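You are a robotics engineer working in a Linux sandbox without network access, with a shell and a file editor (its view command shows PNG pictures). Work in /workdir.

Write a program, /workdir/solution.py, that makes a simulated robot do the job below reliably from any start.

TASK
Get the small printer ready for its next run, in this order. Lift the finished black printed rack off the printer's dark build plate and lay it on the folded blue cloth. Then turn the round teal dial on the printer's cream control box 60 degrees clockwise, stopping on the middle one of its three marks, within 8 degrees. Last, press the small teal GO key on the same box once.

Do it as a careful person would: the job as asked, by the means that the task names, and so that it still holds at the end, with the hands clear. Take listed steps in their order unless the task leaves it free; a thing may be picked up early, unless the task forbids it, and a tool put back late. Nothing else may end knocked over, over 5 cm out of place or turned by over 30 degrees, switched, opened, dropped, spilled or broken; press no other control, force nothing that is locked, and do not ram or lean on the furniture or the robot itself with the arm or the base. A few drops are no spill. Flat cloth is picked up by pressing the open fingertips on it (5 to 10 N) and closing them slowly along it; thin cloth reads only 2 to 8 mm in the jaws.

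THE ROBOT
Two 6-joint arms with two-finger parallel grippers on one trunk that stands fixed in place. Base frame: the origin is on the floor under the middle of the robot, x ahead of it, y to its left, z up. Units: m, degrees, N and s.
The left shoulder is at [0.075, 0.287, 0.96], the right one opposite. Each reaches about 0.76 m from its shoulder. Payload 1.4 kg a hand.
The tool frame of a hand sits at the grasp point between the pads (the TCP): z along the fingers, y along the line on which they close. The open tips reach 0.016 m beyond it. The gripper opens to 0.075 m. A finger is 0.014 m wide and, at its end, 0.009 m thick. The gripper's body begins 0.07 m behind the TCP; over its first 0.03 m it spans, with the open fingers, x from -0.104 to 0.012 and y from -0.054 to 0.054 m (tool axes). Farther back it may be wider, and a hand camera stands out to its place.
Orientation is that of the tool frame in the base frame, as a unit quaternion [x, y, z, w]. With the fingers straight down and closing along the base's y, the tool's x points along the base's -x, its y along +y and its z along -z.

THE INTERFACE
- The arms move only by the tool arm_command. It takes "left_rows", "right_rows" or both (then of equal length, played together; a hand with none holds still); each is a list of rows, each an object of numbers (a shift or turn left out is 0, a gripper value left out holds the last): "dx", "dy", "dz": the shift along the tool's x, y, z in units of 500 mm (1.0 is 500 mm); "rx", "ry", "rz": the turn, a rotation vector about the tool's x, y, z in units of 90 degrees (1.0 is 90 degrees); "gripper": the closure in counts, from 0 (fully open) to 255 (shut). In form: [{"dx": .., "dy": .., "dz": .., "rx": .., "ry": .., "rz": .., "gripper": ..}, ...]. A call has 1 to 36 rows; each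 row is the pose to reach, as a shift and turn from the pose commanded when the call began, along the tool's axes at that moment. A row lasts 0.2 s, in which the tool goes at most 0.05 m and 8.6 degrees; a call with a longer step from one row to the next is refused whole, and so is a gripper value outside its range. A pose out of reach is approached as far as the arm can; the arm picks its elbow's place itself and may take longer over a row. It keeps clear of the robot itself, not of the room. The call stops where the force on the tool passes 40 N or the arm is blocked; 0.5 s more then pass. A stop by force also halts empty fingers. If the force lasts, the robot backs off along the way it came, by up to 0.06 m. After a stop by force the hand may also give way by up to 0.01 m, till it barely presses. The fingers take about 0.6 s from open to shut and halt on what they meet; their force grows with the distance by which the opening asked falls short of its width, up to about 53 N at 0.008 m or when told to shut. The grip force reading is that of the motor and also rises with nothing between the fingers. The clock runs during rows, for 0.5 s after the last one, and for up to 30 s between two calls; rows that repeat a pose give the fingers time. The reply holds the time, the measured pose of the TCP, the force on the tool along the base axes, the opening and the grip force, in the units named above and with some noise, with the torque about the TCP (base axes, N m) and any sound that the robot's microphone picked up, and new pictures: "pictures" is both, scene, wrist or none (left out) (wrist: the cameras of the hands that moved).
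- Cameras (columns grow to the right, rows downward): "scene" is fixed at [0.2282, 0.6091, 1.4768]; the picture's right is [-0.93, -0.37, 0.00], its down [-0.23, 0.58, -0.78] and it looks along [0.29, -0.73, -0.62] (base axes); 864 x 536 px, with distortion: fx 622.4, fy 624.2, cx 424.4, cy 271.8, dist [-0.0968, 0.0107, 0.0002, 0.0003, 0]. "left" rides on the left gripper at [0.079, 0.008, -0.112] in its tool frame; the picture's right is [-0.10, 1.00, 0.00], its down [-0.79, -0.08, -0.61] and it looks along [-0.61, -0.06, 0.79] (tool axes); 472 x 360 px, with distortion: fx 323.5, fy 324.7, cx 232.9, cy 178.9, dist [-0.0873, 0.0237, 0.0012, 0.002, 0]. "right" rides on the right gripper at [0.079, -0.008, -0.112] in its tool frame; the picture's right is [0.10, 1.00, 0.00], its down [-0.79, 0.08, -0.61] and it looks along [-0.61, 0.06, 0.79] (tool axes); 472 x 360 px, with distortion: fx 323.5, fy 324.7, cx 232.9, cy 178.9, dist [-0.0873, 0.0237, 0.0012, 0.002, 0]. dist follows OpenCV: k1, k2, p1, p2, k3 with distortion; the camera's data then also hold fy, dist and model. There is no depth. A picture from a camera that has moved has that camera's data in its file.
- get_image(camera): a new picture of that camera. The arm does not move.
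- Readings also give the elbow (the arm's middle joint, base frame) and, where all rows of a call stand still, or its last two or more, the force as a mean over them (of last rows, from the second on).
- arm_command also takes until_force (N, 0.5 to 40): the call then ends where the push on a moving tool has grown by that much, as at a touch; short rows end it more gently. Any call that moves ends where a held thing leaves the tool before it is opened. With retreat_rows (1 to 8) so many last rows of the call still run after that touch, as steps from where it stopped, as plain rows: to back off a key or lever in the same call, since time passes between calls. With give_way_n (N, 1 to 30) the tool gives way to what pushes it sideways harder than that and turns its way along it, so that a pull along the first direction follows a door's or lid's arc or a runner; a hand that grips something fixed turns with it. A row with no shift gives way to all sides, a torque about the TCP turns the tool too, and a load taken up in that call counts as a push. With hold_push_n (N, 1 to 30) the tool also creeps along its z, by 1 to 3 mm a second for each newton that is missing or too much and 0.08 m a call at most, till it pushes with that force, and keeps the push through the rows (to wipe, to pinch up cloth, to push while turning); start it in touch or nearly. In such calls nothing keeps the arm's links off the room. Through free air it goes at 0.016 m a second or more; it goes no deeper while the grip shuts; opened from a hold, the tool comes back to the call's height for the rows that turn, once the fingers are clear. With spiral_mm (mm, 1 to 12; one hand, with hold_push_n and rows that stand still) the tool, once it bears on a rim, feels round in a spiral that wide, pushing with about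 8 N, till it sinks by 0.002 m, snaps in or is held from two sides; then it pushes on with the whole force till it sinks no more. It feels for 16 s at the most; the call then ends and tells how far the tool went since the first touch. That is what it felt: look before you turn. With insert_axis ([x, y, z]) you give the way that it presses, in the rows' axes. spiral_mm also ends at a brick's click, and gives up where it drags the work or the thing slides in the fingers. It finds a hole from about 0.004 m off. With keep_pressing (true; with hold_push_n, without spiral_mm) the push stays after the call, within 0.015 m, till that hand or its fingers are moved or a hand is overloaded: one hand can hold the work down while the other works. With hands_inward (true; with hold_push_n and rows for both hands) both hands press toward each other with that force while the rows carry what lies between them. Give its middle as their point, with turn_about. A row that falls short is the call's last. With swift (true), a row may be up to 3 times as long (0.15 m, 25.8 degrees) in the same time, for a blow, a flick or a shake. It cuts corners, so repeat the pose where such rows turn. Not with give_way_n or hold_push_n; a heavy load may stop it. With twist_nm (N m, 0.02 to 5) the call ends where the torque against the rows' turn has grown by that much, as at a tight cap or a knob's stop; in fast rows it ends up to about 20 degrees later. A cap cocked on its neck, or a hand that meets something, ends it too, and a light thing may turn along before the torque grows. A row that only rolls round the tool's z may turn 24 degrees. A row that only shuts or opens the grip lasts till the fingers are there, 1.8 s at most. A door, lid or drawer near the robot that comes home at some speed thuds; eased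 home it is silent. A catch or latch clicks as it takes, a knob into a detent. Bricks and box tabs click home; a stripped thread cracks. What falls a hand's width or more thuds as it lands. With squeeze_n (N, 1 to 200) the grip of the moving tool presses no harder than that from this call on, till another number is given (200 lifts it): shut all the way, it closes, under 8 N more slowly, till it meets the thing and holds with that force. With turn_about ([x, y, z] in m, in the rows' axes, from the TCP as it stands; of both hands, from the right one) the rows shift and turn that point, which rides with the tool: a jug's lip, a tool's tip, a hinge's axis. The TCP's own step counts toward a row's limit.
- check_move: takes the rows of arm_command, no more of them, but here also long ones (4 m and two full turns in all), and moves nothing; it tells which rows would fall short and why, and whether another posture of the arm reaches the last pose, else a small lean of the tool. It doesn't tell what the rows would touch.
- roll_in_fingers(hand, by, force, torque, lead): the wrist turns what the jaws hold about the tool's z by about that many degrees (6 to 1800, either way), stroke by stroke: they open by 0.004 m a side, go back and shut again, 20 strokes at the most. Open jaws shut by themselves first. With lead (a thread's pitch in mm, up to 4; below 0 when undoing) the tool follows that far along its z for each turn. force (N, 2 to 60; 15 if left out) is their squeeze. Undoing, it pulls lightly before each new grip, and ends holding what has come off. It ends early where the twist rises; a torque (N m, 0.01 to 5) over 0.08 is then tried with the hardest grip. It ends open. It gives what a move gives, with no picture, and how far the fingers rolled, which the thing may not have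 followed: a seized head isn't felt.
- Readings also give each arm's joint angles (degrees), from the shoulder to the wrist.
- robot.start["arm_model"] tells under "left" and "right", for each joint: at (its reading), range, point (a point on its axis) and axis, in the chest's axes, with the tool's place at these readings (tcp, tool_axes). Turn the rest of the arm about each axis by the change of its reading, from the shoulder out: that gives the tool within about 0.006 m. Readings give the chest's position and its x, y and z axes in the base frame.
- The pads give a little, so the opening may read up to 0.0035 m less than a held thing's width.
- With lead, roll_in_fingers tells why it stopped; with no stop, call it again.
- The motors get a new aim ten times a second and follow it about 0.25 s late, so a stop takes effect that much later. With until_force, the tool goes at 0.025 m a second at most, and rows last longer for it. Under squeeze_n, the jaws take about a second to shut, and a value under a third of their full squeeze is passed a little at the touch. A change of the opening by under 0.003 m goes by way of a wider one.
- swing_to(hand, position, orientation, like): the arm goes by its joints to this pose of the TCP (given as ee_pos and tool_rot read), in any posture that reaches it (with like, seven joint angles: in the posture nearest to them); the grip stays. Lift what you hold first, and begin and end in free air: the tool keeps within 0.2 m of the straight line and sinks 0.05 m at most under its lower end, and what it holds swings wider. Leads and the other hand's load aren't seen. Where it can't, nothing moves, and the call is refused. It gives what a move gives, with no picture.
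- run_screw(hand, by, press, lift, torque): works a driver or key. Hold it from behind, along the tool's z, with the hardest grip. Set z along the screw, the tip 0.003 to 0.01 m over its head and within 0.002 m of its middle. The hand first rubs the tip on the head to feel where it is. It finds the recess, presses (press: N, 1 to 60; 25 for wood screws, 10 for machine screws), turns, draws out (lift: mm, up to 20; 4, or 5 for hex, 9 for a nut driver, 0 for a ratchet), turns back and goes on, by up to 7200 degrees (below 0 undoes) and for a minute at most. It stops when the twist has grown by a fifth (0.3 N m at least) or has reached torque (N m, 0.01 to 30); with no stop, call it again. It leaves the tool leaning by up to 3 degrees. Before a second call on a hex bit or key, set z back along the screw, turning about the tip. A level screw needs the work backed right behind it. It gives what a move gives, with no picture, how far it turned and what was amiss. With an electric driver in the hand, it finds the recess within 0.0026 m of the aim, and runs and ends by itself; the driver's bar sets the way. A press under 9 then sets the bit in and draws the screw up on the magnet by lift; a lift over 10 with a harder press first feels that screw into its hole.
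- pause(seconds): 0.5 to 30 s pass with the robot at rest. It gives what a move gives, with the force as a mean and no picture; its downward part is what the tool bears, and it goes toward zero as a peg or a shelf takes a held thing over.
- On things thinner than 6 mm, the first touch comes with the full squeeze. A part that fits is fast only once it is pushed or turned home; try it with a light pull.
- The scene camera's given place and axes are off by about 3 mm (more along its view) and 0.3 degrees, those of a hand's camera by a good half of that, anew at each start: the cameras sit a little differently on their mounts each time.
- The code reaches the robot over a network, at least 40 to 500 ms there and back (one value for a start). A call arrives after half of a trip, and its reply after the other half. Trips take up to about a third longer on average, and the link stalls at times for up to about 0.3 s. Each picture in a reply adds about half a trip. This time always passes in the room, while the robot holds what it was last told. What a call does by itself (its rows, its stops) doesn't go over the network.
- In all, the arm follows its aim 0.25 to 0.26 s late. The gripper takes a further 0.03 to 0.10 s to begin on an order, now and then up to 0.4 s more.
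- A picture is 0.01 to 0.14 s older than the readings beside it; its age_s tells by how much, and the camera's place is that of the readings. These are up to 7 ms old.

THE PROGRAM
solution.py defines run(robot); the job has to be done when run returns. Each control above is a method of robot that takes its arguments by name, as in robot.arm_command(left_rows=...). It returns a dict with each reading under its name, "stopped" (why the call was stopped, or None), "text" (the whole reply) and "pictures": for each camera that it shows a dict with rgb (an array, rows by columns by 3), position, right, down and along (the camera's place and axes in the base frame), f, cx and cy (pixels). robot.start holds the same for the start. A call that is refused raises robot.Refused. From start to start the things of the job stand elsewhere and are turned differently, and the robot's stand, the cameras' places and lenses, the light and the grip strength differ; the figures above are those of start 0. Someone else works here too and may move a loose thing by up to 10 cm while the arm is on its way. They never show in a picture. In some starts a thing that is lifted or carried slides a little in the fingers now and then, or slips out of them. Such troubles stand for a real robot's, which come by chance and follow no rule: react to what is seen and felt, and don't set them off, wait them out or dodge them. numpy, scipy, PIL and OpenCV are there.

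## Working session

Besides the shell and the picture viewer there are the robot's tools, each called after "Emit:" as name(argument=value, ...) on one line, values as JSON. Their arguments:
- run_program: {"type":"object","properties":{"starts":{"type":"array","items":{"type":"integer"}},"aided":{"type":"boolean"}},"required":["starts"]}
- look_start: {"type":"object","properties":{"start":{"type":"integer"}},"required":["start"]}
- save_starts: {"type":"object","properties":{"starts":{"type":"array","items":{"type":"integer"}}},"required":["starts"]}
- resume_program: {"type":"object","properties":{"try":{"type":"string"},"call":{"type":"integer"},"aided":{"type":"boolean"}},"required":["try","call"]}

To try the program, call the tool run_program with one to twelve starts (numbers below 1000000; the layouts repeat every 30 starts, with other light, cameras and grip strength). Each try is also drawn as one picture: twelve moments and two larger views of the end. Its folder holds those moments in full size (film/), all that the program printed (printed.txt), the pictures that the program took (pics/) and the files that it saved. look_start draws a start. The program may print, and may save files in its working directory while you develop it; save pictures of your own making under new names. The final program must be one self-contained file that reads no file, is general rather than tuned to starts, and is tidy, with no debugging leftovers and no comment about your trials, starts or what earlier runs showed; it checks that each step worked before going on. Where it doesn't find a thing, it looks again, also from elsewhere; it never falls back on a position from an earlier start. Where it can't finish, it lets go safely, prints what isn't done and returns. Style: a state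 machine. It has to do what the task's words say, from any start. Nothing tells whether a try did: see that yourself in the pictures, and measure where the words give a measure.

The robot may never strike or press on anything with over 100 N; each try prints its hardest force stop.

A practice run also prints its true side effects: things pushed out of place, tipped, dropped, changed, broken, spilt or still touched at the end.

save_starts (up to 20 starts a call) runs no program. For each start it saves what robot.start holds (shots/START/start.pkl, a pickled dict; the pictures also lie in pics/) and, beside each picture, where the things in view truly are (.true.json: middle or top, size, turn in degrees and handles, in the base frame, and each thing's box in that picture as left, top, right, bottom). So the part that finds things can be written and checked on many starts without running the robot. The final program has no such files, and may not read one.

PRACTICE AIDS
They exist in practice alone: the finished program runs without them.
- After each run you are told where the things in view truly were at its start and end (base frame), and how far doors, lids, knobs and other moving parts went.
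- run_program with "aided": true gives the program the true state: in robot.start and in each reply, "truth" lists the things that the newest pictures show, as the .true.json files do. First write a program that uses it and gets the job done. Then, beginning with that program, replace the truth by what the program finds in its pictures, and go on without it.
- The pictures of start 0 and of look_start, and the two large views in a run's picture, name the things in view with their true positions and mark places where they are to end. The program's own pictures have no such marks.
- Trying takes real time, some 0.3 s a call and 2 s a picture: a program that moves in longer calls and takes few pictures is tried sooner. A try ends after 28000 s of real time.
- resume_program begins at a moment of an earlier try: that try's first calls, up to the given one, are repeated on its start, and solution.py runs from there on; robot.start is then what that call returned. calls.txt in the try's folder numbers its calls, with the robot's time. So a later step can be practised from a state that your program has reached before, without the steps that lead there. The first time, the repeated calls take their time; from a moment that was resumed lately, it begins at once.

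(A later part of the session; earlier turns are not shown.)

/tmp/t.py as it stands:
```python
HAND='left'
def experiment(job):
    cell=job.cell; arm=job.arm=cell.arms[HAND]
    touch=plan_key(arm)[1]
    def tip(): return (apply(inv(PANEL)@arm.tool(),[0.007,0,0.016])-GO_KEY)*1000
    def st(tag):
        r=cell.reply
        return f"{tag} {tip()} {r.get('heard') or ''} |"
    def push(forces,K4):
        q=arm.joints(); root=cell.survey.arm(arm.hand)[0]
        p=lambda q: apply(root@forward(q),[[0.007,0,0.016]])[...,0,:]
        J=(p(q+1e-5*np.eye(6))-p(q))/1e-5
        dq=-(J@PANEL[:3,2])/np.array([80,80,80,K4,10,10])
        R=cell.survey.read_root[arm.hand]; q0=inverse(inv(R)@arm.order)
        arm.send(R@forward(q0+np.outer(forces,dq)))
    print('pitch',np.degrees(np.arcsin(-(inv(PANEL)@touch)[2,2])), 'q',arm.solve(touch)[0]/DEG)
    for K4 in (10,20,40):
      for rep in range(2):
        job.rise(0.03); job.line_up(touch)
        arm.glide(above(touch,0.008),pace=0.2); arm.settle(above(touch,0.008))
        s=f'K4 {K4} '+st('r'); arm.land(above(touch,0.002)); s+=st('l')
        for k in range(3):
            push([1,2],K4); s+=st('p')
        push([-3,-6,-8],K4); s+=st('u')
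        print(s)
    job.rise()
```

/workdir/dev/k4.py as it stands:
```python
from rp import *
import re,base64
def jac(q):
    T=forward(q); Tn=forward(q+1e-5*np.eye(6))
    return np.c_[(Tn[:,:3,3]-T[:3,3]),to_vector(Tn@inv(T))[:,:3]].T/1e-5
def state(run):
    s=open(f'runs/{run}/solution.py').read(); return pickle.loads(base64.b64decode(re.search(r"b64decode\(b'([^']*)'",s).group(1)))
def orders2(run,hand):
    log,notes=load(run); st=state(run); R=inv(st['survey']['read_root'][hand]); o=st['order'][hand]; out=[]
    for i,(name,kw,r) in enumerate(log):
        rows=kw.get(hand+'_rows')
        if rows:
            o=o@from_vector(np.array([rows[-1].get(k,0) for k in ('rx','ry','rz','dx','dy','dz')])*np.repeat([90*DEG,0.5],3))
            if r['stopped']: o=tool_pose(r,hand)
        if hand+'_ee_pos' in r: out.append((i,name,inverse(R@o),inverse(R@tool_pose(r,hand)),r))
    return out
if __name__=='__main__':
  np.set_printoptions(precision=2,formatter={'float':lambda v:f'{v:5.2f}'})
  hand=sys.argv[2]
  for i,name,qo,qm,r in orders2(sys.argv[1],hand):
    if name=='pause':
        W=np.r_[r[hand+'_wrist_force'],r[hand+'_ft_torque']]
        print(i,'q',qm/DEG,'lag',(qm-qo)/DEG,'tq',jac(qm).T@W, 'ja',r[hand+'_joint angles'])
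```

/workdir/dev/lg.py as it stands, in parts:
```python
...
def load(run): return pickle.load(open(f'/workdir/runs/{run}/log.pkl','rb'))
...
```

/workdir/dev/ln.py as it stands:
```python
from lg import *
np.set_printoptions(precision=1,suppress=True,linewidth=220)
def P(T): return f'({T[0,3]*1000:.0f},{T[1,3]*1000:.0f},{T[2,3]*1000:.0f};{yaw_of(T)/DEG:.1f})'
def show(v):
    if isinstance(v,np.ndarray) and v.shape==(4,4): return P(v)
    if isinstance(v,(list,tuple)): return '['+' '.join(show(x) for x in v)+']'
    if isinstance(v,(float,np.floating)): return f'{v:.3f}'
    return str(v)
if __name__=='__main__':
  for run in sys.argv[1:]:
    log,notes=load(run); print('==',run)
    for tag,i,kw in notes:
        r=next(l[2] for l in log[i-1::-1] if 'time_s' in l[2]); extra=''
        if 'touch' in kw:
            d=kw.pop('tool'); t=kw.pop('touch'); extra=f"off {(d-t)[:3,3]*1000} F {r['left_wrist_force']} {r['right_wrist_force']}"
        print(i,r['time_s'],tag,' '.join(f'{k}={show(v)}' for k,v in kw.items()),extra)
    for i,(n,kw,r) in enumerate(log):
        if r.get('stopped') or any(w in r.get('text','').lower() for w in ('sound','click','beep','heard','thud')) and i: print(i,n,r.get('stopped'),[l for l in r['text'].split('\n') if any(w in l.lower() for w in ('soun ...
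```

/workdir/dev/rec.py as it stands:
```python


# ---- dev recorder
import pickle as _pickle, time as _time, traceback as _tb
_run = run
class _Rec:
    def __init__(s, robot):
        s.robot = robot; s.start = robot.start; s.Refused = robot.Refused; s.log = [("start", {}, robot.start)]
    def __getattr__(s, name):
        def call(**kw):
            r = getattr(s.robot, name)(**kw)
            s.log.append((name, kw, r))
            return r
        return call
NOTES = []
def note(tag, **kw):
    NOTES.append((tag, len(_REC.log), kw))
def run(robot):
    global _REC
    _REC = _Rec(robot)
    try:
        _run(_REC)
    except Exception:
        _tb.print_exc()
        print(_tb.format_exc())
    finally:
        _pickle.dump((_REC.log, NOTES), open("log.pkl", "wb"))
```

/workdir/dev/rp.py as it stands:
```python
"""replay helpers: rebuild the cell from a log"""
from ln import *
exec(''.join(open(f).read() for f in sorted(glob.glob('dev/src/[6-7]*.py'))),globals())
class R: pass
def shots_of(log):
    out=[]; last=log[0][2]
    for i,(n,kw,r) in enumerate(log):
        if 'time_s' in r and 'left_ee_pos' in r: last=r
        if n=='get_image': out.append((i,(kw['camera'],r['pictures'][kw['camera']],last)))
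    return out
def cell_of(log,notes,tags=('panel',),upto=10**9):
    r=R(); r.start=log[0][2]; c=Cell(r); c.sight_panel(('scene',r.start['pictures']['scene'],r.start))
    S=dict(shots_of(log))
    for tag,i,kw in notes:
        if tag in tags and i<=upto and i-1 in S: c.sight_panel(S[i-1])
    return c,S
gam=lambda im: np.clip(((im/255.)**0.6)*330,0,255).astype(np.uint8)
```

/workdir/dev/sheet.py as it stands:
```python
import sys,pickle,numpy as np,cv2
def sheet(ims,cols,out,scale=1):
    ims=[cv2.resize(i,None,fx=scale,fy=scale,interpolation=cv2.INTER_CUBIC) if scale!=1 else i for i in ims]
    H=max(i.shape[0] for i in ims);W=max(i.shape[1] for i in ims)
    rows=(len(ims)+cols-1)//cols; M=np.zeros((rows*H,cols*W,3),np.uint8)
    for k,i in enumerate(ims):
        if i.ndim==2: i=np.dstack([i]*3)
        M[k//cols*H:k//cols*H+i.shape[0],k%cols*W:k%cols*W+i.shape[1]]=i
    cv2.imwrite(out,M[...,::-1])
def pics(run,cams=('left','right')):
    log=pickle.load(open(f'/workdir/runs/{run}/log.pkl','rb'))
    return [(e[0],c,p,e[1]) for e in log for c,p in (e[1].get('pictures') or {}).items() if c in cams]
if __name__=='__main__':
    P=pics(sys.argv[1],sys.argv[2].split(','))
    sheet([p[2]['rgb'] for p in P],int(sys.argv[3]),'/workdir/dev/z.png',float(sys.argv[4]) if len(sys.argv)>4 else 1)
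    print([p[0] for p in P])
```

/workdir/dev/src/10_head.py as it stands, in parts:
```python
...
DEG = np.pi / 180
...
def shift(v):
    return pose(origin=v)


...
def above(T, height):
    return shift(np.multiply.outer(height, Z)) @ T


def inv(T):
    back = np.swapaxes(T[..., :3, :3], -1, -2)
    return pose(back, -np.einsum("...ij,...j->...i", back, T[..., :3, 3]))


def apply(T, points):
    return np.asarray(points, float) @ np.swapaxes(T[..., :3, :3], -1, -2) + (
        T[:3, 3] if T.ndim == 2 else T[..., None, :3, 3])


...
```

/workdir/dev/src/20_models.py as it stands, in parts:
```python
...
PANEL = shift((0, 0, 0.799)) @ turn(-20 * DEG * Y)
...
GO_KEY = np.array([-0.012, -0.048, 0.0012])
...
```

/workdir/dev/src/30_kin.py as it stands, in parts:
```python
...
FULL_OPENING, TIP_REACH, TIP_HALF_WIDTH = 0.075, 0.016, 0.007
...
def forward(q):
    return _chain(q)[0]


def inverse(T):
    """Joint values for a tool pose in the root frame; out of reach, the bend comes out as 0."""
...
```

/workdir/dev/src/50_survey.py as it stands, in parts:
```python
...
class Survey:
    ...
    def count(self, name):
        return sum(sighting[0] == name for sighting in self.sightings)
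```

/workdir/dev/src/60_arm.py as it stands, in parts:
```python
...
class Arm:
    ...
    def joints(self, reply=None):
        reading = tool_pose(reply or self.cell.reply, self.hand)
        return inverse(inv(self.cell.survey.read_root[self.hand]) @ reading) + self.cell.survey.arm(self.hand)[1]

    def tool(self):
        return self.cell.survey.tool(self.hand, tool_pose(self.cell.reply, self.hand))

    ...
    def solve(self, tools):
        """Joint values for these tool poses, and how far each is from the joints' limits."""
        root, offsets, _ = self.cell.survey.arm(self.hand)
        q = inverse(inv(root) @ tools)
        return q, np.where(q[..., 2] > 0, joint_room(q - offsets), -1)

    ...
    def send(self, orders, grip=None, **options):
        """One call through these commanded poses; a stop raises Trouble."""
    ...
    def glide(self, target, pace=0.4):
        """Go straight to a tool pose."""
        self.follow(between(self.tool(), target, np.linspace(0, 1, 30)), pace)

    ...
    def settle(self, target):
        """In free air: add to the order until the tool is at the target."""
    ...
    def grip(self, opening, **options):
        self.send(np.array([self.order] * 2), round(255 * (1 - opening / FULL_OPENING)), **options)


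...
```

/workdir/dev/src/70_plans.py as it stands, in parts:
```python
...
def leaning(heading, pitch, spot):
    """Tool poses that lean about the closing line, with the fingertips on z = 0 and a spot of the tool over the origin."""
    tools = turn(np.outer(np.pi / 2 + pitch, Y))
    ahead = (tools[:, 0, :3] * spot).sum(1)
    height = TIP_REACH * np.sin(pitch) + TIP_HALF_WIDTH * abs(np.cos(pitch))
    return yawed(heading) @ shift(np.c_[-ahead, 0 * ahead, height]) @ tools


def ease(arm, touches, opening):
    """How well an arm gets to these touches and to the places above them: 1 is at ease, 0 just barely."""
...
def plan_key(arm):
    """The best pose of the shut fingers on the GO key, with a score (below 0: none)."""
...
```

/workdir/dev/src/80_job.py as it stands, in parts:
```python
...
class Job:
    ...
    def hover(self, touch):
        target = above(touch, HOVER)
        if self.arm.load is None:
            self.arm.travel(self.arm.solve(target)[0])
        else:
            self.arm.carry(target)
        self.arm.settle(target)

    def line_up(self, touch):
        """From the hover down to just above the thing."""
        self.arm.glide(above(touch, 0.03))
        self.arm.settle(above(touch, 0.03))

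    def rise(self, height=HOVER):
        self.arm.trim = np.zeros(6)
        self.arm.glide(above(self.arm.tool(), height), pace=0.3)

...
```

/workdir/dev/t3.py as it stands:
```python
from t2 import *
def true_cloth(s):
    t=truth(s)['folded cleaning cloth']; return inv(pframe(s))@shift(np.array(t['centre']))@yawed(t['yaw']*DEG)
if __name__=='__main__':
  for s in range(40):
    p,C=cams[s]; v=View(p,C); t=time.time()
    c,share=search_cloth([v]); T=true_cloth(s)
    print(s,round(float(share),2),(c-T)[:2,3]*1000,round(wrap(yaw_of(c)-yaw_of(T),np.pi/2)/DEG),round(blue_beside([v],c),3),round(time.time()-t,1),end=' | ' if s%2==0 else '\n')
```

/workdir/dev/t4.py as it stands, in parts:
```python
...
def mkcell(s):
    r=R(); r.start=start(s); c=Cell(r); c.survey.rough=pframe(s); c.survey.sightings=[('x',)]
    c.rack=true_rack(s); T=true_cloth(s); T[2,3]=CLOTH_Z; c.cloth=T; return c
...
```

Emit:
resume_program(try="012_start5", call=126)

```text
start 5: the program ran to its end; ended at 336 s after 66 calls; force stops 1, the hardest at 40 N; side effects: none; picture: runs/015_start5/film.png
truly, at the start (base frame, m): printed tool rack middle [0.71, -0.1, 0.86], turned -38.0 degrees; folded cleaning cloth middle [0.399, 0.171, 0.77], turned -178.0 degrees; small printer dial middle [0.57, 0.017, 0.803], turned to 0.0 degrees (shut 0.0, open 120.0); go key middle [0.597, -0.023, 0.794], slid to -0.0 (shut 0.0, open 0.002); usb stick middle [0.403, 0.424, 0.764], turned -25.0 degrees; small printer feed tube middle [0.691, 0.158, 1.117]; small printer type key middle [0.62, -0.003, 0.805], slid to -0.0 (shut 0.0, open 0.002); crimson pla spool middle [0.59, 0.379, 0.81], turned -25.0 degrees; brass nozzle middle [0.454, 0.475, 0.769], turned -45.0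 degrees
truly, at the end (base frame, m): printed tool rack middle [0.396, 0.164, 0.79], turned 38.0 degrees; folded cleaning cloth middle [0.399, 0.171, 0.77], turned -178.0 degrees; small printer dial middle [0.57, 0.017, 0.803], turned to 58.4 degrees (shut 0.0, open 120.0); go key middle [0.597, -0.023, 0.794], slid to -0.0 (shut 0.0, open 0.002); small printer type key middle [0.62, -0.003, 0.805], slid to -0.0 (shut 0.0, open 0.002); small printer bed middle [0.787, -0.07, 0.837], slid to 0.0001 (shut 0.0, open 0.17); slate build plate middle [0.791, -0.072, 0.849], turned -45.0 degrees; small printer power switch middle [0.735, 0.187, 0.85], turned to 12.0 degrees (shut -12.0, open 12.0); small printer head middle [0.788, 0.073, 0.984], slid to 0.0 (shut -0.015, open 0.21); small printer beam middle [0.832, 0.057, 0.986], slid to 0.0 (shut -0.08, open 0.08); curved print scrap middle [0.899, 0.158, 0.762], turned -45.0 degrees; small printer feed tube middle [0.691, 0.158, 1.117]; crimson pla spool middle [0.59, 0.379, 0.81], turned -25.0 degrees; large printer cord middle [0.94, -0.246, 0.717]
truly, parts that move: small printer dial turns from 0 (shut) to 120 (open) degrees: 0 at the start, 0 to 58.4 on the way, 58.4 at the end; go key slides from 0 (shut) to 2 (open) mm: -0 at the start, -0 to 2 on the way, -0 at the end; small printer type key slides from 0 (shut) to 2 (open) mm: -0 at the start, -0 to -0 on the way, -0 at the end; small printer bed slides from 0 (shut) to 170 (open) mm: 0.1 at the start, 0.1 to 0.1 on the way, 0.1 at the end; small printer power switch turns from -12 (shut) to 12 (open) degrees: 12 at the start, 12 to 12 on the way, 12 at the end; small printer head slides from -15 (shut) to 210 (open) mm: 0 at the start, 0 to 0 on the way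, 0 at the end; small printer beam slides from -80 (shut) to 80 (open) mm: 0 at the start, 0 to 0 on the way, 0 at the end
pitch 54.99999999999997 q [-35.9  63.   40.8  24.1  10.3  18.9]
K4 10 r [ 3.3 -1.2  9.2]  |l [0.2 0.  2.2] click |p [ 1.7  0.7 -0. ] click |p [ 2.   1.2 -1.2]  |p [ 2.2  1.2 -1.9]  |u [-0.  -2.4  3.1] click |
K4 10 r [ 3.6 -0.   7.6]  |l [0.7 2.3 1.8]  |p [ 0.9  2.5 -0. ] click |p [ 0.6  2.8 -1.3]  |p [ 0.9  3.  -2. ]  |u [-1.3 -2.6  3.5] click |
K4 20 r [1.5 0.1 5.4]  |l [ 1.3 -1.3  1.5]  |p [ 1.  -1.7 -0.5] click |p [ 0.8 -1.3 -1.3]  |p [ 0.6 -1.  -1.9]  |u [-2.  -3.4  2.6] click |
K4 20 r [2.4 0.5 5.9]  |l [ 1.3 -0.3  1.5]  |p [ 1.3 -0.6 -0.2] click |p [ 1.3 -0.2 -1.4]  |p [ 0.8  0.7 -2.1]  |u [ 0.  -2.2  3.9]  |
Traceback (most recent call last):
  File "solution.py", line 1416, in run
    _run(_REC)
    ~~~~^^^^^^
  File "solution.py", line 1368, in run
    experiment(job)
    ~~~~~~~~~~^^^^^
  File "solution.py", line 1392, in experiment
    push([-3,-6,-8],K4); s+=st('u')
    ~~~~^^^^^^^^^^^^^^^
  File "solution.py", line 1383, in push
    arm.send(R@forward(q0+np.outer(forces,dq)))
    ~~~~~~~~^^^^^^^^^^^^^^^^^^^^^^^^^^^^^^^^^^^
  File "solution.py", line 832, in send
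    raise Trouble(f"the {self.hand} arm was stopped: {reply['stopped']}")
<run_path>.Trouble: the left arm was stopped: stopped in row 3 (left hand): the force on the tool passed its limit at 40 N (the readings are from after the stop); the commanded pose is now the measured one
Traceback (most recent call last):
  File "solution.py", line 1416, in run
    _run(_REC)
    ~~~~^^^^^^
  File "solution.py", line 1368, in run
    experiment(job)
    ~~~~~~~~~~^^^^^
  File "solution.py", line 1392, in experiment
    push([-3,-6,-8],K4); s+=st('u')
    ~~~~^^^^^^^^^^^^^^^
  File "solution.py", line 1383, in push
    arm.send(R@forward(q0+np.outer(forces,dq)))
    ~~~~~~~~^^^^^^^^^^^^^^^^^^^^^^^^^^^^^^^^^^^
  File "solution.py", line 832, in send
    raise Trouble(f"the {self.hand} arm was stopped: {reply['stopped']}")
<run_path>.Trouble: the left arm was stopped: stopped in row 3 (left hand): the force on the tool passed its limit at 40 N (the readings are from after the stop); the commanded pose is now the measured one
```

```bash
cd /workdir; python - <<'E'
import sys; sys.path.insert(0,'dev')
from sheet import *
ims=[cv2.imread(f'runs/{r}/film.png')[780:920,300:440,::-1] for r in ('012_start5','013_start5','014_start5','015_start5')]
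sheet(ims,4,'dev/z.png',2.5)
E
```

```text
(no output)
```

View /workdir/dev/z.png

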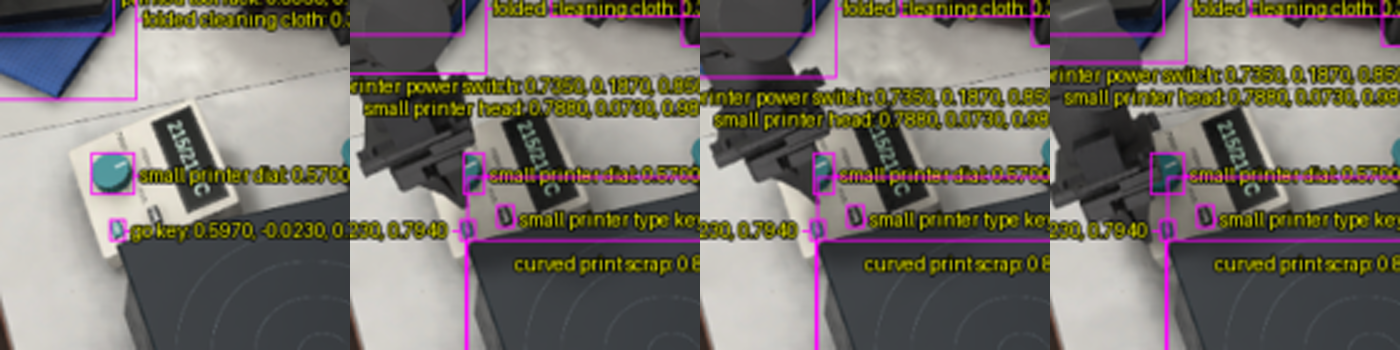

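```bash
cd /workdir; cat > dev/xkb.py <<'E'
def tools(job):
    cell=job.cell; arm=job.arm=cell.arms[HAND]
    def tip(): return (apply(inv(PANEL)@arm.tool(),[0.007,0,0.016])-GO_KEY)*1000
    def push(forces,K4=15,**kw):
        q=arm.joints(); root=cell.survey.arm(arm.hand)[0]
        p=lambda q: apply(root@forward(q),[[0.007,0,0.016]])[...,0,:]
        J=(p(q+1e-5*np.eye(6))-p(q))/1e-5
        dq=-(J@PANEL[:3,2])/np.array([80,80,80,K4,10,10])
        R=cell.survey.read_root[arm.hand]; q0=inverse(inv(R)@arm.order)
        arm.send(R@forward(q0+np.outer(forces,dq)),**kw)
    return cell,arm,tip,push
E
cat > dev/xk3.py <<'E'
def experiment(job):
    cell,arm,tip,push=tools(job)
    touch=plan_key(arm)[1]
    print('pitch',np.degrees(np.arcsin(-(inv(PANEL)@touch)[2,2])), 'q',arm.solve(touch)[0]/DEG)
    def st(tag):
        r=cell.reply; tr=r.get('truth'); tr=tr.get('things',tr) if isinstance(tr,dict) else tr
        now=[t.get('now') for t in (tr or []) if isinstance(t,dict) and t.get('name')=='go key']
        print(tag,tip(),r[HAND+'_wrist_force'],now,r.get('heard') or '')
    job.rise(0.03); job.line_up(touch)
    arm.glide(above(touch,0.008),pace=0.2); arm.settle(above(touch,0.008)); st('r')
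    for k in range(9): push([0.4],pictures='wrist'); st(f'{0.4*k+0.4:.1f}')
    for k in range(12): push([-0.4],pictures='wrist'); st(f'{3.6-0.4*k-0.4:.1f}')
    job.rise()
E
(echo "HAND='left'"; cat dev/xkb.py dev/xk3.py) > /tmp/t.py; python dev/mkres.py 012_start5 126 /tmp/t.py
```

```text
(no output)
```

Emit:
resume_program(try="012_start5", call=126, aided=true)

```text
start 5: the program ran to its end; ended at 267 s after 17 calls; force stops 1, the hardest at 40 N; side effects: mini key is still touched; picture: runs/016_start5/film.png
truly, at the start (base frame, m): printed tool rack middle [0.71, -0.1, 0.86], turned -38.0 degrees; folded cleaning cloth middle [0.399, 0.171, 0.77], turned -178.0 degrees; small printer dial middle [0.57, 0.017, 0.803], turned to 0.0 degrees (shut 0.0, open 120.0); go key middle [0.597, -0.023, 0.794], slid to -0.0 (shut 0.0, open 0.002); usb stick middle [0.403, 0.424, 0.764], turned -25.0 degrees; small printer feed tube middle [0.691, 0.158, 1.117]; small printer type key middle [0.62, -0.003, 0.805], slid to -0.0 (shut 0.0, open 0.002); crimson pla spool middle [0.59, 0.379, 0.81], turned -25.0 degrees; brass nozzle middle [0.454, 0.475, 0.769], turned -45.0 degrees
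truly, at the end (base frame, m): printed tool rack middle [0.396, 0.164, 0.79], turned 38.0 degrees; folded cleaning cloth middle [0.399, 0.171, 0.77], turned -178.0 degrees; small printer dial middle [0.57, 0.017, 0.803], turned to 58.4 degrees (shut 0.0, open 120.0); go key middle [0.597, -0.023, 0.794], slid to -0.0 (shut 0.0, open 0.002); small printer type key middle [0.62, -0.003, 0.805], slid to -0.0 (shut 0.0, open 0.002); small printer bed middle [0.787, -0.07, 0.837], slid to 0.0001 (shut 0.0, open 0.17); slate build plate middle [0.791, -0.072, 0.849], turned -45.0 degrees; small printer power switch middle [0.735, 0.187, 0.85], turned to 12.0 degrees (shut -12.0, open 12.0); small printer head middle [0.788, 0.073, 0.984], slid to 0.0 (shut -0.015, open 0.21); small printer beam middle [0.832, 0.057, 0.986], slid to 0.0 (shut -0.08, open 0.08); curved print scrap middle [0.899, 0.158, 0.762], turned -45.0 degrees; small printer feed tube middle [0.691, 0.158, 1.117]; crimson pla spool middle [0.59, 0.379, 0.81], turned -25.0 degrees; large printer cord middle [0.94, -0.246, 0.717]
truly, parts that move: small printer dial turns from 0 (shut) to 120 (open) degrees: 0 at the start, 0 to 58.4 on the way, 58.4 at the end; go key slides from 0 (shut) to 2 (open) mm: -0 at the start, -0 to 2 on the way, -0 at the end; small printer type key slides from 0 (shut) to 2 (open) mm: -0 at the start, -0 to -0 on the way, -0 at the end; small printer bed slides from 0 (shut) to 170 (open) mm: 0.1 at the start, 0.1 to 0.1 on the way, 0.1 at the end; small printer power switch turns from -12 (shut) to 12 (open) degrees: 12 at the start, 12 to 12 on the way, 12 at the end; small printer head slides from -15 (shut) to 210 (open) mm: 0 at the start, 0 to 0 on the way, 0 at the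 end; small printer beam slides from -80 (shut) to 80 (open) mm: 0 at the start, 0 to 0 on the way, 0 at the end
pitch 54.99999999999997 q [-35.9  63.   40.8  24.1  10.3  18.9]
r [3.4 0.4 8.3] [-7.4, 4.8, 0.1] [-0.0] 
0.4 [2.4 1.8 6. ] [-8.1, 6.4, 0.5] [-0.0] 
0.8 [0.6 3.5 3.6] [-11.3, 9.1, 1.5] [-0.0] 
1.2 [2.  3.4 2.6] [-10.4, 8.3, 0.2] [-0.0] 
1.6 [1.9 3.5 2.2] [-10.7, 7.6, 0.8] [0.0001] 
2.0 [1.8 3.  0.9] [3.0, -1.8, 2.6] [0.0016] click
2.4 [2.  3.2 0.6] [0.3, -0.5, 2.2] [0.0016] 
2.8 [1.9 3.4 0.6] [-3.5, 2.5, 2.7] [0.0012] 
3.2 [ 1.9  3.6 -0.3] [-3.9, 2.4, 2.8] [0.002] 
3.6 [ 2.   3.7 -0.5] [-3.4, 1.4, 3.0] [0.002] 
3.2 [2.2 3.5 0. ] [3.5, -3.7, 2.9] [0.002] 
Traceback (most recent call last):
  File "solution.py", line 1415, in run
    _run(_REC)
    ~~~~^^^^^^
  File "solution.py", line 1368, in run
    experiment(job)
    ~~~~~~~~~~^^^^^
  File "solution.py", line 1392, in experiment
    for k in range(12): push([-0.4],pictures='wrist'); st(f'{3.6-0.4*k-0.4:.1f}')
                        ~~~~^^^^^^^^^^^^^^^^^^^^^^^^^
  File "solution.py", line 1379, in push
    arm.send(R@forward(q0+np.outer(forces,dq)),**kw)
    ~~~~~~~~^^^^^^^^^^^^^^^^^^^^^^^^^^^^^^^^^^^^^^^^
  File "solution.py", line 832, in send
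    raise Trouble(f"the {self.hand} arm was stopped: {reply['stopped']}")
<run_path>.Trouble: the left arm was stopped: stopped in row 1 (left hand): the force on the tool passed its limit at 40 N (the readings are from after the stop); the commanded pose is now the measured one
Traceback (most recent call last):
  File "solution.py", line 1415, in run
    _run(_REC)
    ~~~~^^^^^^
  File "solution.py", line 1368, in run
    experiment(job)
    ~~~~~~~~~~^^^^^
  File "solution.py", line 1392, in experiment
    for k in range(12): push([-0.4],pictures='wrist'); st(f'{3.6-0.4*k-0.4:.1f}')
                        ~~~~^^^^^^^^^^^^^^^^^^^^^^^^^
  File "solution.py", line 1379, in push
    arm.send(R@forward(q0+np.outer(forces,dq)),**kw)
    ~~~~~~~~^^^^^^^^^^^^^^^^^^^^^^^^^^^^^^^^^^^^^^^^
  File "solution.py", line 832, in send
    raise Trouble(f"the {self.hand} arm was stopped: {reply['stopped']}")
<run_path>.Trouble: the left arm was stopped: stopped in row 1 (left hand): the force on the tool passed its limit at 40 N (the readings are from after the stop); the commanded pose is now the measured one
```

```bash
cd /workdir; cat > /tmp/a.py <<'E'
import sys; sys.path.insert(0,'dev')
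from k4 import *
np.set_printoptions(precision=2,formatter={'float':lambda v:f'{v:5.2f}'})
for run in ('016_start5',):
  for i,name,qo,qm,r in orders2(run,'left')[-9:]:
    print(i,r['time_s'],'q',qm/DEG,'lag',(qm-qo)/DEG,r['left_wrist_force'],r['left_ft_torque'],r['left_opening'],r['left_grasp_force'],r.get('heard'))
  print(r['text'][:900])
E
python /tmp/a.py
```

```text
9 256.2 q [-35.61 62.54 39.86 24.14  9.41 18.19] lag [ 0.09 -0.75  0.01 -0.20 -0.14 -0.05] [-10.4, 8.3, 0.2] [-0.02, -0.06, -0.02] 0.0 41.8 None
10 257.3 q [-35.60 62.60 39.83 24.16  9.37 18.25] lag [ 0.04 -0.84 -0.11 -0.33 -0.23 -0.00] [-10.7, 7.6, 0.8] [-0.05, -0.08, 0.04] 0.0 41.6 None
11 258.5 q [-35.58 62.68 40.02 23.72  9.41 18.23] lag [-0.00 -0.92 -0.01 -0.91 -0.24 -0.02] [3.0, -1.8, 2.6] [-0.04, 0.08, 0.02] 0.0 42.3 click
12 259.7 q [-35.59 62.71 40.05 23.68  9.52 18.26] lag [-0.06 -1.05 -0.07 -1.10 -0.18  0.01] [0.3, -0.5, 2.2] [-0.06, 0.01, 0.0] 0.0 41.2 None
13 260.9 q [-35.57 62.93 39.49 24.27  9.49 18.19] lag [-0.11 -0.99 -0.72 -0.65 -0.25 -0.06] [-3.5, 2.5, 2.7] [-0.04, -0.04, 0.01] 0.0 41.4 None
14 262.1 q [-35.55 62.82 39.95 23.81  9.49 18.22] lag [-0.14 -1.26 -0.36 -1.25 -0.29 -0.03] [-3.9, 2.4, 2.8] [-0.01, -0.03, -0.03] 0.0 42.0 None
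15 263.2 q [-35.52 62.93 39.72 24.03  9.46 18.23] lag [-0.17 -1.30 -0.68 -1.18 -0.37 -0.02] [-3.4, 1.4, 3.0] [0.0, 0.02, -0.02] 0.0 41.1 None
16 264.5 q [-35.54 62.82 39.86 23.89  9.52 18.14] lag [-0.13 -1.25 -0.45 -1.17 -0.26 -0.11] [3.5, -3.7, 2.9] [-0.05, 0.03, -0.06] 0.0 41.4 None
17 266.2 q [-35.85 62.59 40.12 23.16  8.95 18.33] lag [ 0.00  0.00  0.00  0.00  0.00  0.00] [2.8, -2.5, 0.6] [-0.03, -0.04, 0.01] 0.0 0.0 click
time_s: 266.2
left_ee_pos: [0.5866, -0.0319, 0.8192]
left_tool_rot: [0.402, 0.845, 0.02, 0.351]
left_wrist_force: [2.8, -2.5, 0.6]
left_ft_torque: [-0.03, -0.04, 0.01]
left_opening: 0.0
left_grasp_force: 0.0
left_joint angles: [35.9, 62.5, 0.0, 54.1, 23.0, 99.0, -18.3]
left_elbow: [0.2638, 0.1513, 1.0811]
right_ee_pos: [0.2303, -0.4713, 1.0208]
right_tool_rot: [0.384, 0.906, -0.076, 0.161]
right_wrist_force: [0.4, 0.3, -0.4]
right_ft_torque: [-0.01, 0.0, -0.04]
right_opening: 0.0753
right_grasp_force: 0.1
right_joint angles: [-44.5, -15.2, 0.0, 108.3, 66.4, 91.3, 1.2]
right_elbow: [0.0257, -0.2658, 1.2189]
left joints allow a turn about the tool's z of: [100.0, -140.0]
chest position: [-0.0002, 0.0, 0.9601]
chest axes: [[1.0, 0.0, 0.0], [0.0, 1.0, 0.0], [0.0, 0.0, 1.0]]
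heard: click
stops so far: 1, the hardest at 40 N
stopped in row 1 (left hand): the force on the tool passed its limit 
```

```bash
cd /workdir; cat > dev/xk4.py <<'E'
def key_touch(heading,pitch):
    heading,pitch=np.array([heading*DEG]),np.array([pitch*DEG])
    lowest_edge = np.outer(np.clip(np.cos(pitch) / 0.25, -1, 1), TIP_HALF_WIDTH * X) + TIP_REACH * Z
    return (PANEL @ shift(GO_KEY) @ leaning(heading, pitch, lowest_edge))[0]
def experiment(job):
    cell,arm,tip,push=tools(job)
    arm.grip(0)
    opts=[(h,p) for h in range(-180,180,15) for p in (45,55,65,75,85) if ease(arm,key_touch(h,p)[None],0)[0]>0.3]
    print(opts)
    rng=np.random.default_rng(0); job.rise(0.04)
    for k in rng.permutation(len(opts))[:N]:
        touch=key_touch(*opts[k]); s=f'{opts[k]} bend {arm.solve(touch)[0][2]/DEG:.0f}'
        job.hover(touch)
        for rep in range(3):
            job.line_up(touch)
            arm.glide(above(touch,0.008),pace=0.2); arm.settle(above(touch,0.008))
            s+=f' | {tip()}'+(' PRE' if cell.reply.get('heard') else '')
            try: push(ROWS)
            except Trouble: s+=' STOP'
            s+=f" n={str(cell.reply.get('heard')).count('click')}"
            job.rise(0.03); s+=' POST' if cell.reply.get('heard') else ''
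        print(s)
E
(echo "HAND='left'; N=6; ROWS=[1,2.5,4,4,0,-3]"; cat dev/xkb.py dev/xk4.py) > /tmp/t.py; python dev/mkres.py 012_start5 126 /tmp/t.py
```

```text
(no output)
```

Emit:
resume_program(try="012_start5", call=126)

```text
start 5: the program ran to its end; ended at 497 s after 163 calls; force stops 2, the hardest at 40 N; side effects: none; picture: runs/017_start5/film.png
truly, at the start (base frame, m): printed tool rack middle [0.71, -0.1, 0.86], turned -38.0 degrees; folded cleaning cloth middle [0.399, 0.171, 0.77], turned -178.0 degrees; small printer dial middle [0.57, 0.017, 0.803], turned to 0.0 degrees (shut 0.0, open 120.0); go key middle [0.597, -0.023, 0.794], slid to -0.0 (shut 0.0, open 0.002); usb stick middle [0.403, 0.424, 0.764], turned -25.0 degrees; small printer feed tube middle [0.691, 0.158, 1.117]; small printer type key middle [0.62, -0.003, 0.805], slid to -0.0 (shut 0.0, open 0.002); crimson pla spool middle [0.59, 0.379, 0.81], turned -25.0 degrees; brass nozzle middle [0.454, 0.475, 0.769], turned -45.0 degrees
truly, at the end (base frame, m): printed tool rack middle [0.396, 0.164, 0.79], turned 38.0 degrees; folded cleaning cloth middle [0.399, 0.171, 0.77], turned -178.0 degrees; small printer dial middle [0.57, 0.017, 0.803], turned to 58.4 degrees (shut 0.0, open 120.0); go key middle [0.597, -0.023, 0.794], slid to -0.0 (shut 0.0, open 0.002); small printer type key middle [0.62, -0.003, 0.805], slid to -0.0 (shut 0.0, open 0.002); small printer bed middle [0.787, -0.07, 0.837], slid to 0.0001 (shut 0.0, open 0.17); slate build plate middle [0.791, -0.072, 0.849], turned -45.0 degrees; small printer power switch middle [0.735, 0.187, 0.85], turned to 12.0 degrees (shut -12.0, open 12.0); small printer head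 middle [0.788, 0.073, 0.984], slid to 0.0 (shut -0.015, open 0.21); small printer beam middle [0.832, 0.057, 0.986], slid to 0.0 (shut -0.08, open 0.08); small printer feed tube middle [0.691, 0.158, 1.117]; curved print scrap middle [0.899, 0.158, 0.762], turned -45.0 degrees; crimson pla spool middle [0.59, 0.379, 0.81], turned -25.0 degrees; large printer cord middle [0.94, -0.246, 0.717]; small printer head cable middle [0.767, 0.137, 1.186]
truly, parts that move: small printer dial turns from 0 (shut) to 120 (open) degrees: 0 at the start, 0 to 58.4 on the way, 58.4 at the end; go key slides from 0 (shut) to 2 (open) mm: -0 at the start, -0 to 2 on the way, -0 at the end; small printer type key slides from 0 (shut) to 2 (open) mm: -0 at the start, -0 to -0 on the way, -0 at the end; small printer bed slides from 0 (shut) to 170 (open) mm: 0.1 at the start, 0.1 to 0.1 on the way, 0.1 at the end; small printer power switch turns from -12 (shut) to 12 (open) degrees: 12 at the start, 12 to 12 on the way, 12 at the end; small printer head slides from -15 (shut) to 210 (open) mm: 0 at the start, 0 to 0 on the way, 0 at the end; small printer beam slides from -80 (shut) to 80 (open) mm: 0 at the start, 0 to 0 on the way, 0 at the end
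[(-120, 45), (-105, 45), (-105, 55), (-90, 45), (-90, 55), (-75, 45), (-75, 55), (-60, 45), (-60, 55), (-45, 45), (-45, 55), (-30, 45)]
(-45, 45) bend 52 | [ 2.8 -0.8  7.4] n=2 | [2.3 0.9 5.3] n=2 | [2.2 0.6 5.7] n=1
(-105, 55) bend 34 | [ 3.4 -0.8  9. ] n=2 | [ 3.6 -1.8 10. ] n=2 | [2.  0.9 5.4] n=1
(-60, 45) bend 60 | [2.2 1.2 4.8] n=0 | [2.1 1.1 6.3] n=2 | [1.1 0.6 5. ] n=1
(-90, 55) bend 41 | [ 2.9 -0.4  8.6] STOP n=2 | [ 2.3 -0.1  7.3] n=1 | [2.3 0.2 8.1] STOP n=3
(-75, 45) bend 63 | [ 2.6 -0.7  7.3] n=1 | [3.  0.4 5.7] n=1 | [ 3.  -0.9  7.6] n=1
(-30, 45) bend 37 | [2.6 0.1 7.7] n=1 | [ 2.4 -0.5  6.4] n=1 | [ 2.3 -0.9  7.2] n=2
```

```bash
cd /workdir; cat dev/t4.py | head -30; cat > /tmp/a.py <<'E'
import sys; sys.path.insert(0,'dev')
from t4 import *
for s in range(30):
    c=mkcell(s); out=f'{s:2d}'
    for h,arm in c.arms.items():
        sc,t=plan_key(arm); tp=inv(PANEL)@t
        if sc>0: out+=f' | {h:5s} {sc:.2f} pitch {np.degrees(np.arcsin(-tp[2,2])):3.0f} head {np.degrees(np.arctan2(-tp[0,1],tp[1,1])):4.0f} bend {arm.solve(t)[0][2]/DEG:3.0f}'
        else: out+=f' | {h:5s} -'+' '*30
    print(out)
E
python /tmp/a.py
```

```text
import sys,glob; sys.path.insert(0,'dev')
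from t3 import *
exec(''.join(open(f).read() for f in sorted(glob.glob('dev/src/[6-7]*.py'))),globals())
class R: pass
def mkcell(s):
    r=R(); r.start=start(s); c=Cell(r); c.survey.rough=pframe(s); c.survey.sightings=[('x',)]
    c.rack=true_rack(s); T=true_cloth(s); T[2,3]=CLOTH_Z; c.cloth=T; return c
if __name__=='__main__':
  for s in range(30):
    c=mkcell(s); out=f'{s:2d}'; t=time.time()
    for h in HANDS:
        a=c.arms[h]; sc,g=plan_pick(a,c.rack,c.cloth); out+=f' | {h[0]} {sc:5.2f}'
        if sc>0:
            l,rk=plan_laying(a,g[None],c.cloth); q0=a.solve(above(c.rack@g))[0]; q1=a.solve(above(rk[0]@g))[0]
            way=a.place_of(np.linspace(q0,q1,20))@inv(g)
            out+=f' p{np.degrees(np.arcsin(-g[2,2])):3.0f} x{g[0,3]*1000:4.0f} bend{a.solve(c.rack@g)[0][2]/DEG:3.0f} lay{l[0]:5.2f} yaw{yaw_of(rk[0])/DEG:5.0f} tilt{np.degrees(np.arccos(way[:,2,2].min())):3.0f}'
        else: out+=' '*43
        sd,g=plan_dial(a,-60*DEG); sk,k=plan_key(a)
        pit=lambda g: np.degrees(np.arccos(np.clip((inv(PANEL)@g)[2,2]*-1,-1,1)))
        out+=f' d{sd:5.2f}/{pit(g):2.0f} k{sk:5.2f}/{pit(k):2.0f}'
    print(out,round(time.time()-t,1))
 0 | left  1.92 pitch  55 head  -90 bend  36 | right 2.06 pitch  80 head   90 bend  40
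 1 | left  1.92 pitch  55 head  -90 bend  39 | right 2.10 pitch  90 head   84 bend  59
 2 | left  1.81 pitch  45 head  -90 bend  33 | right 2.10 pitch  90 head   78 bend  48
 3 | left  1.97 pitch  60 head  -90 bend  54 | right 2.10 pitch  90 head   90 bend  66
 4 | left  1.81 pitch  45 head  -90 bend  33 | right 2.10 pitch  90 head   78 bend  48
 5 | left  1.92 pitch  55 head  -90 bend  36 | right 2.06 pitch  80 head   90 bend  39
 6 | left  1.81 pitch  45 head  -90 bend  33 | right 2.10 pitch  90 head   78 bend  48
 7 | left  1.92 pitch  55 head  -90 bend  36 | right 2.06 pitch  80 head   90 bend  40
 8 | left  1.81 pitch  45 head  -90 bend  34 | right 2.10 pitch  90 head   78 bend  68
 9 | left  1.92 pitch  55 head  -90 bend  39 | right 2.10 pitch  90 head   84 bend  59
10 | left  1.92 pitch  55 head  -90 bend  39 | right 2.10 pitch  90 head   84 bend  77
11 | left  1.97 pitch  60 head  -90 bend  52 | right 2.10 pitch  90 head   90 bend  42
12 | left  1.81 pitch  45 head  -90 bend  33 | right 2.10 pitch  90 head   78 bend  48
13 | left  1.92 pitch  55 head  -90 bend  39 | right 2.10 pitch  90 head   84 bend  77
14 | left  1.92 pitch  55 head  -90 bend  36 | right 2.06 pitch  80 head   90 bend  40
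15 | left  1.78 pitch  45 head  -78 bend  31 | right 1.99 pitch  70 head  -30 bend  39
16 | left  1.92 pitch  55 head  -90 bend  36 | right 2.06 pitch  80 head   90 bend  40
17 | left  1.92 pitch  55 head  -90 bend  39 | right 2.10 pitch  90 head   84 bend  77
18 | left  1.92 pitch  55 head  -90 bend  39 | right 2.10 pitch  90 head   84 bend  59
19 | left  2.09 pitch  90 head   66 bend  64 | right 2.10 pitch  90 head   90 bend  37
20 | left  1.97 pitch  60 head  -90 bend  52 | right 2.10 pitch  90 head   90 bend  42
21 | left  1.81 pitch  45 head  -90 bend  34 | right 2.10 pitch  90 head   78 bend  68
22 | left  1.92 pitch  55 head  -90 bend  39 | right 2.10 pitch  90 head   84 bend  59
23 | left  1.97 pitch  60 head  -90 bend  55 | right 2.10 pitch  90 head   90 bend  83
24 | left  1.97 pitch  60 head  -90 bend  52 | right 2.10 pitch  90 head   90 bend  42
25 | left  1.92 pitch  55 head  -90 bend  39 | right 2.10 pitch  90 head   84 bend  59
26 | left  1.81 pitch  45 head  -90 bend  33 | right 2.10 pitch  90 head   78 bend  68
27 | left  1.81 pitch  45 head  -90 bend  33 | right 2.10 pitch  90 head   78 bend  48
28 | left  2.10 pitch  90 head   78 bend  60 | right 1.93 pitch  65 head   12 bend  47
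29 | left  1.97 pitch  60 head  -90 bend  54 | right 2.10 pitch  90 head   90 bend  66
```

```bash
cd /workdir; cat > dev/xk5.py <<'E'
def key_touch(heading,pitch):
    heading,pitch=np.array([heading*DEG]),np.array([pitch*DEG])
    lowest_edge = np.outer(np.clip(np.cos(pitch) / 0.25, -1, 1), TIP_HALF_WIDTH * X) + TIP_REACH * Z
    return (PANEL @ shift(GO_KEY) @ leaning(heading, pitch, lowest_edge))[0]
def experiment(job):
    cell,arm,tip,push=tools(job)
    arm.grip(0); job.rise(0.04)
    n=lambda: str(cell.reply.get('heard')).count('click')
    for o in OPTS:
        touch=key_touch(*o)
        if ease(arm,touch[None],0)[0]<=0: print(o,'no'); continue
        s=f'{o} bend {arm.solve(touch)[0][2]/DEG:.0f}'
        job.hover(touch)
        for style in STYLES:
          s+=f' | {style}:'
          for rep in range(REPS):
            job.line_up(touch)
            arm.glide(above(touch,0.008),pace=0.2); arm.settle(above(touch,0.008))
            s+=' '+('PRE' if n() else '')
            try:
                if style=='tap': push([1,2.5,4,4,0,-3]); s+=str(n())
                if style=='old':
                    for k in range(8):
                        arm.send(above(arm.order, np.array([-0.003, -0.006])))
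                        if n(): break
                    s+=str(n())
                if style=='step':
                    for k in range(8):
                        push([0.4,0.8])
                        if n(): break
                    s+=str(n())
            except Trouble: s+='STOP'
            job.rise(0.03); s+='+'*n()
        print(s)
E
(echo "HAND='right'; REPS=4; STYLES=['tap','old']; OPTS=[(90,80),(90,70),(90,60),(60,75),(0,60)]"; cat dev/xkb.py dev/xk5.py) > /tmp/t.py; python dev/mkres.py 012_start7 82 /tmp/t.py; sed -n 78,95p runs/012_start7/calls.txt
```

```text
78 157.4 s arm_command
79 158.7 s pause
80 158.9 s get_image
81 161.0 s arm_command
82 166.8 s arm_command
83 168.0 s arm_command
84 169.6 s arm_command
85 170.7 s arm_command
86 171.8 s arm_command
87 173.0 s arm_command
88 174.8 s arm_command
89 175.9 s arm_command
90 177.1 s arm_command
91 178.2 s arm_command
92 179.3 s arm_command
93 181.7 s arm_command
94 183.3 s arm_command
95 184.9 s arm_command
```

Emit:
resume_program(try="012_start7", call=82)

```text
start 7: the program ran to its end; ended at 273 s after 78 calls; force stops 0; side effects: none; picture: runs/018_start7/film.png
truly, at the start (base frame, m): printed tool rack middle [0.755, -0.063, 0.86], turned 45.0 degrees; folded cleaning cloth middle [0.442, 0.098, 0.77], turned 132.0 degrees; small printer dial middle [0.57, 0.017, 0.803], turned to 0.0 degrees (shut 0.0, open 120.0); go key middle [0.597, -0.023, 0.794], slid to -0.0 (shut 0.0, open 0.002); small printer type key middle [0.62, -0.003, 0.805], slid to -0.0 (shut 0.0, open 0.002); small printer feed tube middle [0.691, 0.158, 1.117]
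truly, at the end (base frame, m): printed tool rack middle [0.442, 0.094, 0.79], turned 90.0 degrees; folded cleaning cloth middle [0.442, 0.098, 0.77], turned 132.0 degrees; small printer dial middle [0.57, 0.017, 0.803], turned to 58.7 degrees (shut 0.0, open 120.0); go key middle [0.597, -0.023, 0.794], slid to -0.0 (shut 0.0, open 0.002); small printer type key middle [0.62, -0.003, 0.805], slid to -0.0 (shut 0.0, open 0.002); small printer bed middle [0.787, -0.07, 0.837], slid to 0.0 (shut 0.0, open 0.17); slate build plate middle [0.791, -0.073, 0.849], turned -45.0 degrees; art brush middle [0.246, 0.571, 0.765], turned -43.0 degrees; small printer head middle [0.788, 0.073, 0.984], slid to 0.0 (shut -0.015, open 0.21); marker pen middle [0.251, 0.605, 0.769], turned -48.0 degrees; small printer beam middle [0.832, 0.057, 0.986], slid to 0.0 (shut -0.08, open 0.08); printed enclosure middle [0.385, 0.555, 0.771], turned -45.0 degrees; usb stick middle [0.403, 0.424, 0.764], turned -25.0 degrees; printed plaque middle [0.302, 0.634, 0.767], turned -45.0 degrees; filler tin lid middle [0.164, 0.681, 0.762], turned -20.0 degrees; dryer dial middle [0.404, 0.634, 0.784], turned to 0.0 degrees (shut 0.0, open 120.0)
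truly, parts that move: small printer dial turns from 0 (shut) to 120 (open) degrees: 0 at the start, 0 to 58.7 on the way, 58.7 at the end; go key slides from 0 (shut) to 2 (open) mm: -0 at the start, -0 to 2 on the way, -0 at the end; small printer type key slides from 0 (shut) to 2 (open) mm: -0 at the start, -0 to -0 on the way, -0 at the end; dryer dial turns from 0 (shut) to 120 (open) degrees: 0 at the start, 0 to 0 on the way, 0 at the end; dryer start key slides from 0 (shut) to 2 (open) mm: -0 at the start, -0 to -0 on the way, -0 at the end; bench scale tare button slides from 0 (shut) to 2 (open) mm: -0 at the start, -0 to -0 on the way, -0 at the end; dryer lid turns from 0 (shut) to 95 (open) degrees: -0 at the start, -0 to -0 on the way, -0 at the end; small printer bed slides from 0 (shut) to 170 (open) mm: 0 at the start, 0 to 0 on the way, 0 at the end
(90, 80) no
(90, 70) no
(90, 60) no
(60, 75) no
(0, 60) bend 64 | tap: 2 2 1 1 | old: 1 1 0 1
```

```bash
cd /workdir; cat > /tmp/a.py <<'E'
import sys; sys.path.insert(0,'dev')
from rp import *
def key_touch(heading,pitch):
    heading,pitch=np.array([heading*DEG]),np.array([pitch*DEG])
    lowest_edge = np.outer(np.clip(np.cos(pitch) / 0.25, -1, 1), TIP_HALF_WIDTH * X) + TIP_REACH * Z
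    return (PANEL @ shift(GO_KEY) @ leaning(heading, pitch, lowest_edge))[0]
for run in ['010_start1','011_start2','011_start3','012_start4','012_start6','012_start7','012_start8','012_start9']:
    log,notes=load(run); c,S=cell_of(log,notes,('panel','pointer')); arm=c.arms['right']
    for tag,i,kw in notes:
        if tag=='press':
            tp=inv(PANEL)@kw['touch']; print(run,i,'pitch %.0f head %.0f'%(np.degrees(np.arcsin(-tp[2,2])),np.degrees(np.arctan2(-tp[0,1],tp[1,1]))),'q',arm.solve(kw['touch'])[0]/DEG)
    if run[-1] in '47':
        for p in (60,70,80,90,100):
            print('   ',p,[h for h in range(-180,180,15) if ease(arm,key_touch(h,p)[None],0)[0]>0.1])
E
python /tmp/a.py
```

```text
011_start2 94 pitch 90 head 78 q [ 22.7  58.5  46.9  42.9   8.3 -99. ]
011_start2 95 pitch 90 head 78 q [ 22.7  58.5  46.9  42.9   8.3 -99. ]
011_start2 96 pitch 90 head 78 q [ 22.7  58.5  46.9  42.9   8.3 -99. ]
011_start2 97 pitch 90 head 78 q [ 22.7  58.5  46.9  42.9   8.3 -99. ]
011_start2 98 pitch 90 head 78 q [ 22.7  58.5  46.9  42.9   8.3 -99. ]
011_start2 99 pitch 90 head 78 q [ 22.7  58.5  46.9  42.9   8.3 -99. ]
011_start2 100 pitch 90 head 78 q [ 22.7  58.5  46.9  42.9   8.3 -99. ]
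011_start2 101 pitch 90 head 78 q [ 22.7  58.5  46.9  42.9   8.3 -99. ]
011_start2 102 pitch 90 head 78 q [ 22.7  58.5  46.9  42.9   8.3 -99. ]
011_start2 103 pitch 90 head 78 q [ 22.7  58.5  46.9  42.9   8.3 -99. ]
011_start2 104 pitch 90 head 78 q [ 22.7  58.5  46.9  42.9   8.3 -99. ]
011_start2 105 pitch 90 head 78 q [ 22.7  58.5  46.9  42.9   8.3 -99. ]
011_start2 106 pitch 90 head 78 q [ 22.7  58.5  46.9  42.9   8.3 -99. ]
011_start2 107 pitch 90 head 78 q [ 22.7  58.5  46.9  42.9   8.3 -99. ]
011_start3 103 pitch 90 head 90 q [ 35.   45.9  69.   31.2   4.3 -99.1]
011_start3 104 pitch 90 head 90 q [ 35.   45.9  69.   31.2   4.3 -99.1]
011_start3 105 pitch 90 head 90 q [ 35.   45.9  69.   31.2   4.3 -99.1]
011_start3 106 pitch 90 head 90 q [ 35.   45.9  69.   31.2   4.3 -99.1]
011_start3 107 pitch 90 head 90 q [ 35.   45.9  69.   31.2   4.3 -99.1]
011_start3 108 pitch 90 head 90 q [ 35.   45.9  69.   31.2   4.3 -99.1]
011_start3 109 pitch 90 head 90 q [ 35.   45.9  69.   31.2   4.3 -99.1]
011_start3 110 pitch 90 head 90 q [ 35.   45.9  69.   31.2   4.3 -99.1]
011_start3 111 pitch 90 head 90 q [ 35.   45.9  69.   31.2   4.3 -99.1]
011_start3 112 pitch 90 head 90 q [ 35.   45.9  69.   31.2   4.3 -99.1]
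011_start3 113 pitch 90 head 90 q [ 35.   45.9  69.   31.2   4.3 -99.1]
011_start3 114 pitch 90 head 90 q [ 35.   45.9  69.   31.2   4.3 -99.1]
011_start3 115 pitch 90 head 90 q [ 35.   45.9  69.   31.2   4.3 -99.1]
011_start3 116 pitch 90 head 90 q [ 35.   45.9  69.   31.2   4.3 -99.1]
012_start4 115 pitch 90 head 78 q [ 23.1  57.4  47.4  42.7   7.9 -98.6]
    60 [-120, -105, -90, -75, -60, -45, -30, -15, 0, 15, 30]
    70 [-135, -120, -105, -90, -75, -60, -45, -30, -15, 0, 15, 30, 45, 60, 75]
    80 [-135, -120, -60, -45, -30, -15, 0, 15, 30, 45, 60, 75]
    90 [-135, 45, 60, 75, 90]
    100 [-135, 60, 75, 90]
012_start6 142 pitch 90 head 78 q [ 23.5  53.7  52.9  40.3   8.  -98. ]
012_start7 93 pitch 80 head 90 q [  32.2   65.1   35.2   44.1   -4.9 -101.8]
    60 [-90, -75, -60, -45, -30, -15, 0, 15, 30]
    70 [-90, -75, -60, -45, -30, -15, 0, 15, 30, 45]
    80 []
    90 [90]
    100 [-135, 90]
012_start8 92 pitch 90 head 78 q [  20.9   42.9   73.7   31.2    9.1 -100.5]
012_start9 94 pitch 90 head 84 q [  27.8   53.8   55.3   38.     6.2 -100.2]
```

```bash
cd /workdir; (echo "HAND='right'; REPS=6; STYLES=['tap','old','step']; OPTS=[(90,100),(90,90),(15,70)]"; cat dev/xkb.py dev/xk5.py) > /tmp/t.py; python dev/mkres.py 012_start7 82 /tmp/t.py
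```

```text
(no output)
```

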